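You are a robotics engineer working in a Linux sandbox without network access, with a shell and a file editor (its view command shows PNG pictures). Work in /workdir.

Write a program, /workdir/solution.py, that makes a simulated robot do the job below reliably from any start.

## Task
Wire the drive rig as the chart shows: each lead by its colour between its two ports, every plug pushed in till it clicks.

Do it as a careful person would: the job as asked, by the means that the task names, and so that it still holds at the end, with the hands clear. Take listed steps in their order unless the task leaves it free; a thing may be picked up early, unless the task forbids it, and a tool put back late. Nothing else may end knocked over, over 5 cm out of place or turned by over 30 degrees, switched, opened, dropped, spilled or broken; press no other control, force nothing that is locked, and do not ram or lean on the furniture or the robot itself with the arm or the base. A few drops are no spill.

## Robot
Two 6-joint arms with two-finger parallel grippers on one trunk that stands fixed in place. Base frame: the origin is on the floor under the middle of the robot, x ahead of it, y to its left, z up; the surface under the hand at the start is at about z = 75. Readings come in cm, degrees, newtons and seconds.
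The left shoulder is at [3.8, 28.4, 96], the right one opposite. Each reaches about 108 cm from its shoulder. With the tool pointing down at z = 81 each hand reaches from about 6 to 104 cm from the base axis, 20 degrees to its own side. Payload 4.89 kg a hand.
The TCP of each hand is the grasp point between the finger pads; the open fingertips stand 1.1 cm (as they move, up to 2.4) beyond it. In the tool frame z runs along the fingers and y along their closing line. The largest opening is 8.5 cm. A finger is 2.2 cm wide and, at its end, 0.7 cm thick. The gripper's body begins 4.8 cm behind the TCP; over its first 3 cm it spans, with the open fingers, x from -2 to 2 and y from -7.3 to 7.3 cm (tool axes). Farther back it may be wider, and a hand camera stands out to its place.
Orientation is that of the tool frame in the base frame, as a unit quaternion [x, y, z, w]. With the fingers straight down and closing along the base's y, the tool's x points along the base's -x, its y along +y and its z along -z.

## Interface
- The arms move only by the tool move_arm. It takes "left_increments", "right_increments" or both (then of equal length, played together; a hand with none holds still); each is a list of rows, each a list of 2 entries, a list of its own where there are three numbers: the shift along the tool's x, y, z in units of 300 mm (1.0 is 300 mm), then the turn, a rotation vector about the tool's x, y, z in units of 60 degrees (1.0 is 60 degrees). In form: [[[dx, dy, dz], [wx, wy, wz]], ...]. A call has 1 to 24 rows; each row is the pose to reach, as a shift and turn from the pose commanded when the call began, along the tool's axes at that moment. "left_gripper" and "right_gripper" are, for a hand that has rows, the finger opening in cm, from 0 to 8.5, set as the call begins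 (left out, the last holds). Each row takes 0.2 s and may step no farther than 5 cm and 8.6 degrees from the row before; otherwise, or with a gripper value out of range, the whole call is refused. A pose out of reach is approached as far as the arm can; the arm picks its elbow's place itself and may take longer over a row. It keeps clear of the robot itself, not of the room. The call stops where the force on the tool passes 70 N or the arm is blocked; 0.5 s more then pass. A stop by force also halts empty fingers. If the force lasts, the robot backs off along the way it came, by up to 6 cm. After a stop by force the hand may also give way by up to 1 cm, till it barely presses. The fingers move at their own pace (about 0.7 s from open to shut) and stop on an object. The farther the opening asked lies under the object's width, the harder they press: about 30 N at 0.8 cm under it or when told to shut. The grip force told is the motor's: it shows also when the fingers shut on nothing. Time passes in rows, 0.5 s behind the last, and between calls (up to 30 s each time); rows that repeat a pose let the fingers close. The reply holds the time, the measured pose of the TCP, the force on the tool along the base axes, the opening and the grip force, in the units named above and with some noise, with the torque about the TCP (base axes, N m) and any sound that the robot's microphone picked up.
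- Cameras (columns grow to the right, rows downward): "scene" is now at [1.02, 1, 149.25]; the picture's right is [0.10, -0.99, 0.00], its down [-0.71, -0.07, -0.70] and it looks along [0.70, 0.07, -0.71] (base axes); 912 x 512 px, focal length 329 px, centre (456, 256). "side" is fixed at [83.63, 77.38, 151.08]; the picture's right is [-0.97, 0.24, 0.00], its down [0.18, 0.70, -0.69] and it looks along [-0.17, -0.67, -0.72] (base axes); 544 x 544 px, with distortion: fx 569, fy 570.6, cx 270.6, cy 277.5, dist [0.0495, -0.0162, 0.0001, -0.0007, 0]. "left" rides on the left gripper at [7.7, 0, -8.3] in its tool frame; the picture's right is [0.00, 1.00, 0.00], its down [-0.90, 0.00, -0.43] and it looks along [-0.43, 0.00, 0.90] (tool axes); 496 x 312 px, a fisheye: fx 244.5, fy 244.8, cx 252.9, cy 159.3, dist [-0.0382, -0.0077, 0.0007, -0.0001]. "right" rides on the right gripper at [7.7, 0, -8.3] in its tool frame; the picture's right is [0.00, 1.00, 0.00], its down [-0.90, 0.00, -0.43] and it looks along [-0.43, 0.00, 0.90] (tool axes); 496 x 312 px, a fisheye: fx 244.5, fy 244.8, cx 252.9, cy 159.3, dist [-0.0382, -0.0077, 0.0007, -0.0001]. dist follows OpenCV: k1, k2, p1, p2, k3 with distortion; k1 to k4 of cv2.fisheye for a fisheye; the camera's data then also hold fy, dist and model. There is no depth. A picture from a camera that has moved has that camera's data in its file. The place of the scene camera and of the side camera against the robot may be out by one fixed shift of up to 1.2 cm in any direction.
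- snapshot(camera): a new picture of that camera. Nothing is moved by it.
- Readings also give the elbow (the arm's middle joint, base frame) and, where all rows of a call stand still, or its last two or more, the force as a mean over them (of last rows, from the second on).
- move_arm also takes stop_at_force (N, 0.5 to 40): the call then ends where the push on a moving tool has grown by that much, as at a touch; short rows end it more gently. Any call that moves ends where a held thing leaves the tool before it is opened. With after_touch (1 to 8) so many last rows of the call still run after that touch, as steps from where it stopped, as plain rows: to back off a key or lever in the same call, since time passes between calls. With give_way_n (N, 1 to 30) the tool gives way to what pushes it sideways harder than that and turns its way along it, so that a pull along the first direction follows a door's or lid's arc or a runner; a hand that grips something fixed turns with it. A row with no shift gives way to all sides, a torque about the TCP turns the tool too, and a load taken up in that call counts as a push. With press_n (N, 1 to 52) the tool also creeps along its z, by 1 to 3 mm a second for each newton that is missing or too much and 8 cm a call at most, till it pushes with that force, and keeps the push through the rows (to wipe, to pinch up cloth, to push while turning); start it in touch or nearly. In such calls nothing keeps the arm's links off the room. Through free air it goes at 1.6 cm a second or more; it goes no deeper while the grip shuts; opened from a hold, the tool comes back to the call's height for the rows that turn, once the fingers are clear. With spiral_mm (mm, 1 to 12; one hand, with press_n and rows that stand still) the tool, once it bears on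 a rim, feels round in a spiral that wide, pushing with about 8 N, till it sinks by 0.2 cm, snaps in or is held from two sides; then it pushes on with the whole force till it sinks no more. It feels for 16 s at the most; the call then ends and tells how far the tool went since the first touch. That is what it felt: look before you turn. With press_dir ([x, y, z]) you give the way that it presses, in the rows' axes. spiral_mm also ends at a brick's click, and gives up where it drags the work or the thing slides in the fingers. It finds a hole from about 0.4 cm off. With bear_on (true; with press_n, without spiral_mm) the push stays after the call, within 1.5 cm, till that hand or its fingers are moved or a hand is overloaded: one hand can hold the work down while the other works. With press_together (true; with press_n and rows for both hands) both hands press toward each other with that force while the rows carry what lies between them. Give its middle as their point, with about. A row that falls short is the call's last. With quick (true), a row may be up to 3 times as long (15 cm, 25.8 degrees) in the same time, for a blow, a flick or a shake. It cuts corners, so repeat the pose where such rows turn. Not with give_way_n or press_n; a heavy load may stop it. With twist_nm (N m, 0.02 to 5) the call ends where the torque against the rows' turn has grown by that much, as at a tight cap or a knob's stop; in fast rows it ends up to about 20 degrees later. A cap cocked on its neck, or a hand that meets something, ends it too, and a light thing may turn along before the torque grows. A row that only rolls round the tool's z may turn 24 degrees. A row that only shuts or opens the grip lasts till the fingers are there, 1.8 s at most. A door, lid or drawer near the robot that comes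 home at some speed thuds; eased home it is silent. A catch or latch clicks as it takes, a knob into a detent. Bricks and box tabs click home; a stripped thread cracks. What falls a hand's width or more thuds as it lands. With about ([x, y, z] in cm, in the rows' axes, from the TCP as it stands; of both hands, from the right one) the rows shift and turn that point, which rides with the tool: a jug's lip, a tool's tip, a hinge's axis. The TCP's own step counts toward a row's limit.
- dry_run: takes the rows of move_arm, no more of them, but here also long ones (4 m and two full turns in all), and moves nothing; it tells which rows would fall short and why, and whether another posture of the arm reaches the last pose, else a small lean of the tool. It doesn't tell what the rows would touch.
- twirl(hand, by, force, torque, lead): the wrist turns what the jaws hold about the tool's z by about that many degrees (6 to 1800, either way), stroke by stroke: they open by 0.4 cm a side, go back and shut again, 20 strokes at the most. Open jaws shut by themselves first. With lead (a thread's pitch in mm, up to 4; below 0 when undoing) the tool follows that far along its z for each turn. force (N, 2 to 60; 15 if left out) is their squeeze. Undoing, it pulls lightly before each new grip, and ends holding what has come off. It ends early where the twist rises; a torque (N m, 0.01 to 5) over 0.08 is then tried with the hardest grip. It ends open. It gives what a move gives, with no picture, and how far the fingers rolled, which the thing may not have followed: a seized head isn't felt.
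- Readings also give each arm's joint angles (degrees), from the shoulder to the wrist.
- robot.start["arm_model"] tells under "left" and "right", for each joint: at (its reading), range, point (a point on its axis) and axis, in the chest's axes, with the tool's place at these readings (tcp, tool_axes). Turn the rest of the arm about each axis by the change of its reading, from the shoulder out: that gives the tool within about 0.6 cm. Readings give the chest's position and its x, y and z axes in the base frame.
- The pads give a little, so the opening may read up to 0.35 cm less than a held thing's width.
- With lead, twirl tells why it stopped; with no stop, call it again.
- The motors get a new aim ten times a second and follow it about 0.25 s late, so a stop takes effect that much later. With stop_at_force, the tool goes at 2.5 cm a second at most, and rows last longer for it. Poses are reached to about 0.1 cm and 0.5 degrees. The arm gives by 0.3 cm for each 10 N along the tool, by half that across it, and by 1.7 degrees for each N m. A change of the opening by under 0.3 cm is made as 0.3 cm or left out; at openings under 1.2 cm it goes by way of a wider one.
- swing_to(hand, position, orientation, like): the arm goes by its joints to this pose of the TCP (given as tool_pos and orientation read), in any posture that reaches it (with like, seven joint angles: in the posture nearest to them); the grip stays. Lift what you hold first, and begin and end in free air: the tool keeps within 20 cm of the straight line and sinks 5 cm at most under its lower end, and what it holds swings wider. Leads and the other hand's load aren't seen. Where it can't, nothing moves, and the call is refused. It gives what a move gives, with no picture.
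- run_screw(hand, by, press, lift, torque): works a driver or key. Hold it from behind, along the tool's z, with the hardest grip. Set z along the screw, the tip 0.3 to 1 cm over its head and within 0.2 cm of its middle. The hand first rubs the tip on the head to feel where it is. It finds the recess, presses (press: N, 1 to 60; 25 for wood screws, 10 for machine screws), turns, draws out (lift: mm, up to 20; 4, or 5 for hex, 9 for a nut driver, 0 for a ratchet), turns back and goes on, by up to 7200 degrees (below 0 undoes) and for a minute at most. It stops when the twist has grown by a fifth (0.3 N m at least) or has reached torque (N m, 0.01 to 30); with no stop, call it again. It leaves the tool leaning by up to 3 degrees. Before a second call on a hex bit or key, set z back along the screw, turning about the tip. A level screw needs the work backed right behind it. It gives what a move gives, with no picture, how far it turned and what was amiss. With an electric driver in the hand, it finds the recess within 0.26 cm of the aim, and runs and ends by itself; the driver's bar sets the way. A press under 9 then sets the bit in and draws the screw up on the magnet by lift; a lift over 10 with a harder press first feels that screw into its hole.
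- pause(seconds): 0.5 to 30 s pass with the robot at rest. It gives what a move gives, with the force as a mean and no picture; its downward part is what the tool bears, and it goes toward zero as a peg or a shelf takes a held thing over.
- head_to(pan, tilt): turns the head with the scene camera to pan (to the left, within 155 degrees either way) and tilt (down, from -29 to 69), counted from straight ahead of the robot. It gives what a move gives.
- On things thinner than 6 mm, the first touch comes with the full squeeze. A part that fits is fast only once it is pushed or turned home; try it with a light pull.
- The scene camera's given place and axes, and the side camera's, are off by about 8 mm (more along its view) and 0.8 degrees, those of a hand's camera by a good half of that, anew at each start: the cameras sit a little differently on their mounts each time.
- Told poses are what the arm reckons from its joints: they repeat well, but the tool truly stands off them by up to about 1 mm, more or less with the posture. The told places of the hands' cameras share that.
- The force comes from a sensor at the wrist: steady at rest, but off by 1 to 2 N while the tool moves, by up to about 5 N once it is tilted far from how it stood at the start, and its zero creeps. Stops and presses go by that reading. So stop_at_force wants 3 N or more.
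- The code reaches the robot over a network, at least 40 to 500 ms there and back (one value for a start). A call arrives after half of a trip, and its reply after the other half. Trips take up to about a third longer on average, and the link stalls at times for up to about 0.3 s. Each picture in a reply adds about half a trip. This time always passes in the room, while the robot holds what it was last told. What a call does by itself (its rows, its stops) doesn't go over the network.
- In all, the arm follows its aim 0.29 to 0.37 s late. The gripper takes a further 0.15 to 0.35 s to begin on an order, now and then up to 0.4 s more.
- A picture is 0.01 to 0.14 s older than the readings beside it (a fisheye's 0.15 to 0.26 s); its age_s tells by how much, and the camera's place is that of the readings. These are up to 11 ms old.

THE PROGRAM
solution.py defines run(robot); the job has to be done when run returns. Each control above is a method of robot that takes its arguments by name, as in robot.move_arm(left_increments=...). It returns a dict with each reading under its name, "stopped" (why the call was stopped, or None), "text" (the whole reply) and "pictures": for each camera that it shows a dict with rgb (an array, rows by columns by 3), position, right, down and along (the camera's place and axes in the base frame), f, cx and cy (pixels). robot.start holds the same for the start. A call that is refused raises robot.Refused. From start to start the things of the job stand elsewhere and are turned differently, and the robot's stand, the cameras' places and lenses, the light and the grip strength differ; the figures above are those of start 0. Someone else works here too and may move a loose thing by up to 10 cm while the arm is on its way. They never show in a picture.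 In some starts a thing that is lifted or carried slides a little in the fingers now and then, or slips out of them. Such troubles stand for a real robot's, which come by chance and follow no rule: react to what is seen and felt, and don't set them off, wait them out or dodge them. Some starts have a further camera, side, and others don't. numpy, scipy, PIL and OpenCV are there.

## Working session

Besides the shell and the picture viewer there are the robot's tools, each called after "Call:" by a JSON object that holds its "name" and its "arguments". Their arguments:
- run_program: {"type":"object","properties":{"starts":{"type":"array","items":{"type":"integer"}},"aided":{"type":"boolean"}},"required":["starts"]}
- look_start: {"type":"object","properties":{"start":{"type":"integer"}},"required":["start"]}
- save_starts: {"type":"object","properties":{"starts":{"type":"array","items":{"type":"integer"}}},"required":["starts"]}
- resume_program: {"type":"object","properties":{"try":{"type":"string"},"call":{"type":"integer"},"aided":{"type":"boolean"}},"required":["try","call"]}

Start 0 reads:
time: 0.0
left_tool_pos: [52.03, 20.86, 107.49]
left_orientation: [0.0, 1.0, 0.0, -0.001]
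left_ft_force: [0.0, 0.0, 0.0]
left_torque: [0.0, 0.0, 0.0]
left_gripper_width: 8.51
left_finger_force: 0.2
left_joint angles: [9.3, 0.4, 0.0, 99.6, 99.9, 90.0, 9.3]
left_elbow: [6.2, 41.31, 138.49]
right_tool_pos: [63.66, -22.44, 104.26]
right_orientation: [0.003, 1.0, 0.004, -0.001]
right_ft_force: [0.0, 0.0, 0.0]
right_torque: [0.0, 0.0, 0.0]
right_gripper_width: 8.51
right_finger_force: 0.0
right_joint angles: [5.9, 15.2, 0.0, 87.4, 102.5, 89.6, 6.2]
right_elbow: [16.99, -40.2, 137.02]
chest position: [-0.0, 0.0, 95.99]
chest axes: [[1.0, -0.0002, 0.0], [0.0002, 1.0, 0.0], [0.0, 0.0, 1.0]]
head pan, tilt: [6.0, 45.4]
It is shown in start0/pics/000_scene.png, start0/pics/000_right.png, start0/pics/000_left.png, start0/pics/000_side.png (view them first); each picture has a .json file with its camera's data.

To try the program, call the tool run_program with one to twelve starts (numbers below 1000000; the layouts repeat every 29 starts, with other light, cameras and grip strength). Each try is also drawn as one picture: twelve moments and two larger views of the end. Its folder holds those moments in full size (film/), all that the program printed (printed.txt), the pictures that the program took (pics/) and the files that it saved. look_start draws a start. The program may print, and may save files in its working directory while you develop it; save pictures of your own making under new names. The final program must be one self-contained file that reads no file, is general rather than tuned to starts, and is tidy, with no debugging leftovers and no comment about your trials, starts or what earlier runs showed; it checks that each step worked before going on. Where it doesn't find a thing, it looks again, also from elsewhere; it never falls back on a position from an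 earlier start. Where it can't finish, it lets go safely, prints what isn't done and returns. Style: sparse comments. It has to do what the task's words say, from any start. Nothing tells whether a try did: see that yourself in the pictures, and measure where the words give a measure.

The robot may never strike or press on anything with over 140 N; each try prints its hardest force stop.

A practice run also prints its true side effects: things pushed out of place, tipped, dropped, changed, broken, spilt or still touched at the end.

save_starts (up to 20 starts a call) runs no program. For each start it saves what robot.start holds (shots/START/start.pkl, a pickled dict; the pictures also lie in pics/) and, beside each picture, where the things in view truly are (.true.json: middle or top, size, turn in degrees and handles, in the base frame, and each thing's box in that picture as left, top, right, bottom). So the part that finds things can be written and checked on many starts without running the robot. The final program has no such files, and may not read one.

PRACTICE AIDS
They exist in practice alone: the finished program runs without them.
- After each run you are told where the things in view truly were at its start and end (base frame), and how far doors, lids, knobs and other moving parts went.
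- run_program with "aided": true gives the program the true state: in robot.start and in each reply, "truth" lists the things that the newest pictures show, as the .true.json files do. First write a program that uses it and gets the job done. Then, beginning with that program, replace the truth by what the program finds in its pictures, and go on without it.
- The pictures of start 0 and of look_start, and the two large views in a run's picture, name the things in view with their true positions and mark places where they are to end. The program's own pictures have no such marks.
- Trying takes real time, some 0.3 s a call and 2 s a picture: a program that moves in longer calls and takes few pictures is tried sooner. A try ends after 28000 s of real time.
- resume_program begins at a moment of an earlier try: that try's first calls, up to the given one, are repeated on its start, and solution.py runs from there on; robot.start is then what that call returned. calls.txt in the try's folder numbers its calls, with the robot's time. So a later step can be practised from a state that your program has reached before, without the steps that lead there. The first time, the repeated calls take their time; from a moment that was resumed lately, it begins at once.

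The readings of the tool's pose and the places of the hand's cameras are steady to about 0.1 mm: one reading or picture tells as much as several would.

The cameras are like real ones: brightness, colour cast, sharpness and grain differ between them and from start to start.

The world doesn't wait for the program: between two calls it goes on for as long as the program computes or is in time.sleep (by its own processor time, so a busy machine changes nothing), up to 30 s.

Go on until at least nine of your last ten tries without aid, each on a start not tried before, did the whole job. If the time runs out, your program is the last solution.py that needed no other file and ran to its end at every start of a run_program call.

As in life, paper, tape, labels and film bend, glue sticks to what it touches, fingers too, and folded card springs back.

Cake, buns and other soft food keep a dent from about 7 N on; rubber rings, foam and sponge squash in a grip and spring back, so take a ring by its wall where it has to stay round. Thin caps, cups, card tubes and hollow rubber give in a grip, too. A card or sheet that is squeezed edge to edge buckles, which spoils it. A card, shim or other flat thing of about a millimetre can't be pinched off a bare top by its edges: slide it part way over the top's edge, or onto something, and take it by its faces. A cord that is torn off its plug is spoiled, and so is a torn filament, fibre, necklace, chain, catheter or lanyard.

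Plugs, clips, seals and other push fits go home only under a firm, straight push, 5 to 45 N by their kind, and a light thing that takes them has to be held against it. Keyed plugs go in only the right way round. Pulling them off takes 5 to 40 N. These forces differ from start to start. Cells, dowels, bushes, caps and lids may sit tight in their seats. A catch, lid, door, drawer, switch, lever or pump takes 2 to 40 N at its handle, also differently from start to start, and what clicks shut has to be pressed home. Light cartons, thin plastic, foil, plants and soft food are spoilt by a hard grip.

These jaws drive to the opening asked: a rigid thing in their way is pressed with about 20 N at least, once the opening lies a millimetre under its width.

```bash
cd /workdir; ls -laR . | head -60; cat start0/pics/*.json; nproc; free -g; python3 -c "import numpy, scipy, cv2, PIL, sys; print(sys.version, numpy.__version__, scipy.__version__, cv2.__version__, PIL.__version__)"
```

```text
.:
total 16
drwxr-xr-x  4 agent agent 4096 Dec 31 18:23 .
drwxr-xr-x 22 root  root  4096 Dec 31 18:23 ..
drwxr-xr-x  2 agent agent 4096 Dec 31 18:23 pics
drwxr-xr-x  3 agent agent 4096 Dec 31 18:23 start0

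./pics:
total 8
drwxr-xr-x 2 agent agent 4096 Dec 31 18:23 .
drwxr-xr-x 4 agent agent 4096 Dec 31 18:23 ..

./start0:
total 12
drwxr-xr-x 3 agent agent 4096 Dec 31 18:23 .
drwxr-xr-x 4 agent agent 4096 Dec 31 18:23 ..
drwxr-xr-x 2 agent agent 4096 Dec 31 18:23 pics

./start0/pics:
total 1556
drwxr-xr-x 2 agent agent   4096 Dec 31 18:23 .
drwxr-xr-x 3 agent agent   4096 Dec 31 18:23 ..
-rw-r--r-- 1 agent agent    270 Jan  1  1970 000_left.json
-rw-r--r-- 1 agent agent 212273 Jan  1  1970 000_left.png
-rw-r--r-- 1 agent agent    272 Jan  1  1970 000_right.json
-rw-r--r-- 1 agent agent 240404 Jan  1  1970 000_right.png
-rw-r--r-- 1 agent agent    192 Jan  1  1970 000_scene.json
-rw-r--r-- 1 agent agent 738106 Jan  1  1970 000_scene.png
-rw-r--r-- 1 agent agent    275 Jan  1  1970 000_side.json
-rw-r--r-- 1 agent agent 370034 Jan  1  1970 000_side.png
{"position": [44.27, 20.89, 115.81], "right": [-0.0018, 1.0, 0.0008], "down": [0.9034, 0.0013, 0.4287], "along": [0.4287, 0.0015, -0.9034], "f": 244.5, "cx": 252.9, "cy": 159.3, "fy": 244.8, "dist": [-0.0382, -0.0077, 0.0007, -0.0001], "model": "fisheye", "age_s": 0.19}{"position": [55.99, -22.52, 112.58], "right": [0.0035, 1.0, 0.0069], "down": [0.9036, -0.0062, 0.4283], "along": [0.4284, 0.0048, -0.9036], "f": 244.5, "cx": 252.9, "cy": 159.3, "fy": 244.8, "dist": [-0.0382, -0.0077, 0.0007, -0.0001], "model": "fisheye", "age_s": 0.175}{"position": [1.02, 1.0, 149.25], "right": [0.1037, -0.9946, 0.0], "down": [-0.708, -0.0739, -0.7023], "along": [0.6985, 0.0729, -0.7119], "f": 329.2, "cx": 456.0, "cy": 256.0, "age_s": 0.042}{"position": [83.63, 77.38, 151.08], "right": [-0.9696, 0.2447, 0.0], "down": [0.1765, 0.6992, -0.6928], "along": [-0.1695, -0.6717, -0.7212], "f": 569.0, "cx": 270.6, "cy": 277.5, "fy": 570.6, "dist": [0.0495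, -0.0162, 0.0001, -0.0007, 0], "model": "radial", "age_s": 0.043}2
               total        used        free      shared  buff/cache   available
Mem:               3           0           3           0           0           3
Swap:              0           0           0
3.13.15 (main, Aug  5 2026, 12:25:43) [GCC 15.3.0] 2.3.5 1.16.1 4.12.0 12.3.0
```

View /workdir/start0/pics/000_scene.png

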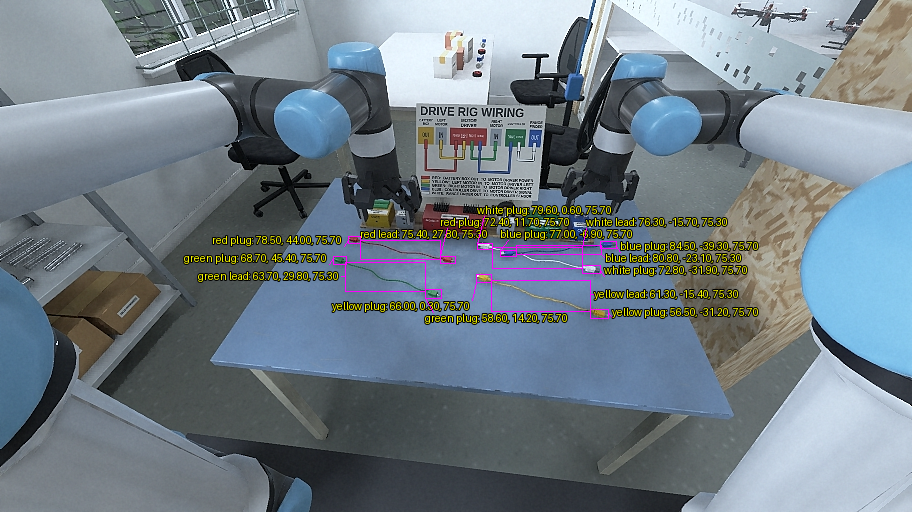

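View /workdir/start0/pics/000_right.png

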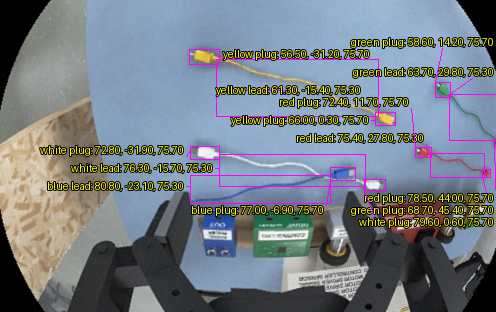

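View /workdir/start0/pics/000_left.png

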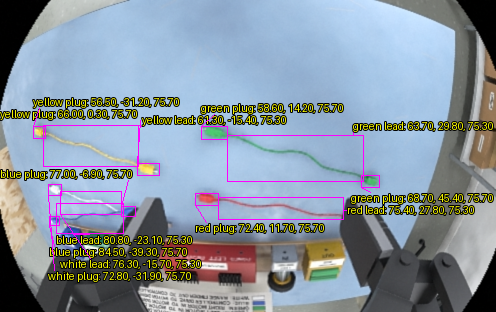

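View /workdir/start0/pics/000_side.png

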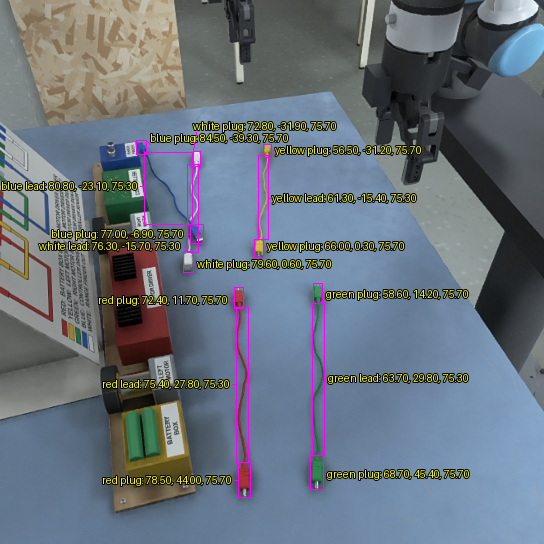

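Call:
{"name": "save_starts", "arguments": {"starts": [0,1,2,3,4,5,6,7,8,9,10,11,12,13,14,15,16,17,18,19]}}

```text
shots/0: start.pkl, pics/000_scene.true.json, pics/000_right.true.json, pics/000_left.true.json, pics/000_side.true.json
shots/1: start.pkl, pics/000_scene.true.json, pics/000_right.true.json, pics/000_left.true.json, pics/000_side.true.json
shots/2: start.pkl, pics/000_scene.true.json, pics/000_right.true.json, pics/000_left.true.json, pics/000_side.true.json
shots/3: start.pkl, pics/000_scene.true.json, pics/000_right.true.json, pics/000_left.true.json, pics/000_side.true.json
shots/4: start.pkl, pics/000_scene.true.json, pics/000_right.true.json, pics/000_left.true.json, pics/000_side.true.json
shots/5: start.pkl, pics/000_scene.true.json, pics/000_right.true.json, pics/000_left.true.json, pics/000_side.true.json
shots/6: start.pkl, pics/000_scene.true.json, pics/000_right.true.json, pics/000_left.true.json, pics/000_side.true.json
shots/7: start.pkl, pics/000_scene.true.json, pics/000_right.true.json, pics/000_left.true.json, pics/000_side.true.json
shots/8: start.pkl, pics/000_scene.true.json, pics/000_right.true.json, pics/000_left.true.json, pics/000_side.true.json
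shots/9: start.pkl, pics/000_scene.true.json, pics/000_right.true.json, pics/000_left.true.json, pics/000_side.true.json
shots/10: start.pkl, pics/000_scene.true.json, pics/000_right.true.json, pics/000_left.true.json, pics/000_side.true.json
shots/11: start.pkl, pics/000_scene.true.json, pics/000_right.true.json, pics/000_left.true.json, pics/000_side.true.json
shots/12: start.pkl, pics/000_scene.true.json, pics/000_right.true.json, pics/000_left.true.json, pics/000_side.true.json
shots/13: start.pkl, pics/000_scene.true.json, pics/000_right.true.json, pics/000_left.true.json, pics/000_side.true.json
shots/14: start.pkl, pics/000_scene.true.json, pics/000_right.true.json, pics/000_left.true.json, pics/000_side.true.json
shots/15: start.pkl, pics/000_scene.true.json, pics/000_right.true.json, pics/000_left.true.json, pics/000_side.true.json
shots/16: start.pkl, pics/000_scene.true.json, pics/000_right.true.json, pics/000_left.true.json, pics/000_side.true.json
shots/17: start.pkl, pics/000_scene.true.json, pics/000_right.true.json, pics/000_left.true.json, pics/000_side.true.json
shots/18: start.pkl, pics/000_scene.true.json, pics/000_right.true.json, pics/000_left.true.json, pics/000_side.true.json
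shots/19: start.pkl, pics/000_scene.true.json, pics/000_right.true.json, pics/000_left.true.json, pics/000_side.true.json
```

Call:
{"name": "save_starts", "arguments": {"starts": [20,21,22,23,24,25,26,27,28]}}

```text
shots/20: start.pkl, pics/000_scene.true.json, pics/000_right.true.json, pics/000_left.true.json, pics/000_side.true.json
shots/21: start.pkl, pics/000_scene.true.json, pics/000_right.true.json, pics/000_left.true.json, pics/000_side.true.json
shots/22: start.pkl, pics/000_scene.true.json, pics/000_right.true.json, pics/000_left.true.json, pics/000_side.true.json
shots/23: start.pkl, pics/000_scene.true.json, pics/000_right.true.json, pics/000_left.true.json, pics/000_side.true.json
shots/24: start.pkl, pics/000_scene.true.json, pics/000_right.true.json, pics/000_left.true.json, pics/000_side.true.json
shots/25: start.pkl, pics/000_scene.true.json, pics/000_right.true.json, pics/000_left.true.json, pics/000_side.true.json
shots/26: start.pkl, pics/000_scene.true.json, pics/000_right.true.json, pics/000_left.true.json, pics/000_side.true.json
shots/27: start.pkl, pics/000_scene.true.json, pics/000_right.true.json, pics/000_left.true.json, pics/000_side.true.json
shots/28: start.pkl, pics/000_scene.true.json, pics/000_right.true.json, pics/000_left.true.json, pics/000_side.true.json
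```

```bash
cd /workdir; ls -la shots/0 shots/0/pics; cat shots/0/pics/000_scene.true.json; python3 -c "
import pickle
d=pickle.load(open('shots/0/start.pkl','rb'))
for k,v in d.items():
    if k=='pictures':
        for c,p in v.items(): print(c,{a:(b if a!='rgb' else b.shape) for a,b in p.items()})
    else: print(k,':',v)
"
```

```text
shots/0:
total 3160
drwxr-xr-x  3 agent agent    4096 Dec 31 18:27 .
drwxr-xr-x 31 agent agent    4096 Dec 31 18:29 ..
drwxr-xr-x  2 agent agent    4096 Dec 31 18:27 pics
-rw-r--r--  1 agent agent 3222577 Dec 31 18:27 start.pkl

shots/0/pics:
total 1540
drwxr-xr-x 2 agent agent   4096 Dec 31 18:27 .
drwxr-xr-x 3 agent agent   4096 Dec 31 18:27 ..
-rw-r--r-- 1 agent agent    270 Jan  1  1970 000_left.json
-rw-r--r-- 1 agent agent 198071 Jan  1  1970 000_left.png
-rw-r--r-- 1 agent agent   2538 Jan  1  1970 000_left.true.json
-rw-r--r-- 1 agent agent    272 Jan  1  1970 000_right.json
-rw-r--r-- 1 agent agent 227059 Jan  1  1970 000_right.png
-rw-r--r-- 1 agent agent   2570 Jan  1  1970 000_right.true.json
-rw-r--r-- 1 agent agent    192 Jan  1  1970 000_scene.json
-rw-r--r-- 1 agent agent 741175 Jan  1  1970 000_scene.png
-rw-r--r-- 1 agent agent   2605 Jan  1  1970 000_scene.true.json
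-rw-r--r-- 1 agent agent    275 Jan  1  1970 000_side.json
-rw-r--r-- 1 agent agent 360968 Jan  1  1970 000_side.png
-rw-r--r-- 1 agent agent   2605 Jan  1  1970 000_side.true.json
{"time_s": 0.0, "things": [{"name": "red lead", "centre": [75.4, 27.8, 75.3], "corners": [[78.0, 41.8, 75.7], [78.0, 41.8, 75.7], [72.8, 13.9, 75.7], [72.8, 13.9, 75.7]], "top_z": 75.7, "box": [360, 240, 440, 259]}, {"name": "red plug", "centre": [78.5, 44.0, 75.7], "size": [1.5, 1.4, 4.6], "yaw": -11.0, "tilt": 90, "foot_top_z": [75.0, 76.4], "box": [348, 236, 360, 243]}, {"name": "red plug", "centre": [72.4, 11.7, 75.7], "size": [1.5, 1.4, 4.6], "yaw": 169.0, "tilt": 90, "foot_top_z": [75.0, 76.4], "box": [440, 256, 455, 263]}, {"name": "yellow lead", "centre": [61.3, -15.4, 75.3], "corners": [[65.3, -1.8, 75.7], [65.3, -1.8, 75.7], [57.2, -29.0, 75.7], [57.2, -29.0, 75.7]], "top_z": 75.7, "box": [491, 280, 590, 311]}, {"name": "yellow plug", "centre": [66.0, 0.3, 75.7], "size": [1.5, 1.4, 4.6], "yaw": -17.0, "tilt": 90, "foot_top_z": [75.0, 76.4], "box": [476, 274, 491, 282]}, {"name": "yellow plug", "centre": [56.5, -31.2, 75.7], "size": [1.5, 1.4, 4.6], "yaw": 163.0, "tilt": 90, "foot_top_z": [75.0, 76.4], "box": [590, 309, 608, 318]}, {"name": "green lead", "centre": [63.7, 29.8, 75.3], "corners": [[68.0, 43.3, 75.7], [68.0, 43.3, 75.7], [59.3, 16.3, 75.7], [59.3, 16.3, 75.7]], "top_z": 75.7, "box": [345, 262, 425, 291]}, {"name": "green plug", "centre": [68.7, 45.4, 75.7], "size": [1.5, 1.4, 4.6], "yaw": -18.0, "tilt": 90, "foot_top_z": [75.0, 76.4], "box": [333, 256, 346, 264]}, {"name": "green plug", "centre": [58.6, 14.2, 75.7], "size": [1.5, 1.4, 4.6], "yaw": 162.0, "tilt": 90, "foot_top_z": [75.0, 76.4], "box": [425, 289, 441, 298]}, {"name": "blue lead", "centre": [80.8, -23.1, 75.3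], "corners": [[83.9, -36.9, 75.7], [77.5, -9.3, 75.8], [77.5, -9.3, 75.8], [83.9, -36.9, 75.7]], "top_z": 75.8, "box": [516, 245, 601, 254]}, {"name": "blue plug", "centre": [77.0, -6.9, 75.7], "size": [1.5, 1.4, 5.0], "yaw": 12.0, "tilt": 88, "foot_top_z": [75.0, 76.5], "box": [500, 250, 516, 256]}, {"name": "blue plug", "centre": [84.5, -39.3, 75.7], "size": [1.5, 1.4, 5.0], "yaw": -167.0, "tilt": 90, "foot_top_z": [75.0, 76.4], "box": [600, 241, 616, 248]}, {"name": "white lead", "centre": [76.3, -15.7, 75.3], "corners": [[79.3, -1.8, 75.7], [79.3, -1.8, 75.7], [73.3, -29.5, 75.7], [73.3, -29.5, 75.7]], "top_z": 75.7, "box": [492, 247, 582, 268]}, {"name": "white plug", "centre": [79.6, 0.6, 75.7], "size": [1.5, 1.4, 5.0], "yaw": -9.0, "tilt": 90, "foot_top_z": [75.0, 76.4], "box": [477, 243, 492, 249]}, {"name": "white plug", "centre": [72.8, -31.9, 75.7], "size": [1.5, 1.4, 5.0], "yaw": 168.0, "tilt": 90, "foot_top_z": [75.0, 76.4], "box": [582, 265, 600, 273]}]}stopped : None
text : time: 0.0
left_tool_pos: [52.03, 20.86, 107.49]
left_orientation: [0.0, 1.0, 0.0, -0.001]
left_ft_force: [0.0, 0.0, 0.0]
left_torque: [0.0, 0.0, 0.0]
left_gripper_width: 8.51
left_finger_force: 0.2
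left_joint angles: [9.3, 0.4, 0.0, 99.6, 99.9, 90.0, 9.3]
left_elbow: [6.2, 41.31, 138.49]
right_tool_pos: [63.66, -22.44, 104.26]
right_orientation: [0.003, 1.0, 0.004, -0.001]
right_ft_force: [0.0, 0.0, 0.0]
right_torque: [0.0, 0.0, 0.0]
right_gripper_width: 8.51
right_finger_force: 0.0
right_joint angles: [5.9, 15.2, 0.0, 87.4, 102.5, 89.6, 6.2]
right_elbow: [16.99, -40.2, 137.02]
chest position: [-0.0, 0.0, 95.99]
chest axes: [[1.0, -0.0002, 0.0], [0.0002, 1.0, 0.0], [0.0, 0.0, 1.0]]
head pan, tilt: [6.0, 45.4]
time : 0.0
left_tool_pos : [52.03, 20.86, 107.49]
left_orientation : [0.0, 1.0, 0.0, -0.001]
left_ft_force : [0.0, 0.0, 0.0]
left_torque : [0.0, 0.0, 0.0]
left_gripper_width : 8.51
left_finger_force : 0.2
left_joint angles : [9.3, 0.4, 0.0, 99.6, 99.9, 90.0, 9.3]
left_elbow : [6.2, 41.31, 138.49]
right_tool_pos : [63.66, -22.44, 104.26]
right_orientation : [0.003, 1.0, 0.004, -0.001]
right_ft_force : [0.0, 0.0, 0.0]
right_torque : [0.0, 0.0, 0.0]
right_gripper_width : 8.51
right_finger_force : 0.0
right_joint angles : [5.9, 15.2, 0.0, 87.4, 102.5, 89.6, 6.2]
right_elbow : [16.99, -40.2, 137.02]
chest position : [-0.0, 0.0, 95.99]
chest axes : [[1.0, -0.0002, 0.0], [0.0002, 1.0, 0.0], [0.0, 0.0, 1.0]]
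head pan, tilt : [6.0, 45.4]
scene {'position': array([  1.02,   1.  , 149.25]), 'right': array([ 0.1037, -0.9946,  0.    ]), 'down': array([-0.708 , -0.0739, -0.7023]), 'along': array([ 0.6985,  0.0729, -0.7119]), 'f': 329.2, 'cx': 456.0, 'cy': 256.0, 'age_s': 0.042, 'rgb': (512, 912, 3)}
right {'position': array([ 55.99, -22.52, 112.58]), 'right': array([0.0035, 1.    , 0.0069]), 'down': array([ 0.9036, -0.0062,  0.4283]), 'along': array([ 0.4284,  0.0048, -0.9036]), 'f': 244.5, 'cx': 252.9, 'cy': 159.3, 'fy': 244.8, 'dist': array([-0.0382, -0.0077,  0.0007, -0.0001]), 'model': 'fisheye', 'age_s': 0.175, 'rgb': (312, 496, 3)}
left {'position': array([ 44.27,  20.89, 115.81]), 'right': array([-1.8e-03,  1.0e+00,  8.0e-04]), 'down': array([0.9034, 0.0013, 0.4287]), 'along': array([ 0.4287,  0.0015, -0.9034]), 'f': 244.5, 'cx': 252.9, 'cy': 159.3, 'fy': 244.8, 'dist': array([-0.0382, -0.0077,  0.0007, -0.0001]), 'model': 'fisheye', 'age_s': 0.19, 'rgb': (312, 496, 3)}
side {'position': array([ 83.63,  77.38, 151.08]), 'right': array([-0.9696,  0.2447,  0.    ]), 'down': array([ 0.1765,  0.6992, -0.6928]), 'along': array([-0.1695, -0.6717, -0.7212]), 'f': 569.0, 'cx': 270.6, 'cy': 277.5, 'fy': 570.6, 'dist': array([ 0.0495, -0.0162,  0.0001, -0.0007,  0.    ]), 'model': 'radial', 'age_s': 0.043, 'rgb': (544, 544, 3)}
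arm_model : {'left': {'at': [9.32, 0.37, 0.0, 99.61, 99.88, 90.03, 9.34], 'range': [[-170.0, 170.0], [-95.0, 112.0], [0.0, 0.0], [2.0, 164.0], [-66.0, 273.0], [-170.0, 170.0], [-175.0, 175.0]], 'point': [[6.0, 42.0, 0.0], [3.76, 28.38, 0.0], [3.76, 28.38, 0.0], [6.16, 41.26, 42.5], [44.25, 35.01, 35.7], [42.2, 22.48, 35.7], [52.05, 20.87, 25.69]], 'axis': [[0.0, 0.0, -1.0], [0.162, 0.9868, 0.0], [0.0, 0.0, 0.0], [0.162, 0.9868, 0.0], [-0.162, -0.9868, 0.0], [0.9868, -0.162, -0.0018], [0.0016, -0.0008, 1.0]], 'slides': [False, False, False, False, False, False, False], 'tcp': [52.02, 20.88, 11.48], 'tool_axes': [[-1.0, -0.0004, 0.0016], [-0.0004, 1.0, 0.0008], [-0.0016, 0.0008, -1.0]]}, 'right': {'at': [5.86, 15.19, 0.0, 87.41, 102.52, 89.58, 6.17], 'range': [[-170.0, 170.0], [-95.0, 112.0], [0.0, 0.0], [2.0, 164.0], [-66.0, 273.0], [-170.0, 170.0], [-175.0, 175.0]], 'point': [[6.0, -42.0, 0.0], [4.59, -28.27, 0.0], [4.59, -28.27, 0.0], [17.01, -40.17, 41.02], [55.06, -36.26, 32.47], [53.76, -23.63, 32.47], [63.69, -22.53, 22.46]], 'axis': [[0.0, 0.0, 1.0], [-0.1021, 0.9948, 0.0], [0.0, 0.0, 0.0], [-0.1021, 0.9948, 0.0], [0.1021, -0.9948, 0.0], [-0.9948, -0.1021, 0.0013], [-0.002, 0.0072, -1.0]], 'slides': [False, False, False, False, False, False, False], 'tcp': [63.66, -22.43, 8.25], 'tool_axes': [[-1.0, 0.0053, 0.002], [0.0053, 1.0, 0.0072], [-0.002, 0.0072, -1.0]]}}
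```

```bash
cd /workdir; mkdir -p v; python3 -c "
import cv2, numpy as np
ims=[]
for s in range(29):
    im=cv2.imread(f'shots/{s}/pics/000_scene.png')[60:420,200:760].copy()
    cv2.putText(im,str(s),(5,25),0,0.9,(0,0,255),2)
    ims.append(im)
while len(ims)%9: ims.append(np.zeros_like(ims[0]))
for k in range(len(ims)//9):
    cv2.imwrite(f'v/m{k}.png',np.vstack([np.hstack(ims[k*9+r*3:k*9+r*3+3]) for r in range(3)]))
im=cv2.imread('shots/0/pics/000_scene.png')[90:330,320:640]
cv2.imwrite('v/a.png',cv2.resize(im,None,fx=4.5,fy=4.5,interpolation=cv2.INTER_CUBIC))
"
```

```text
(no output)
```

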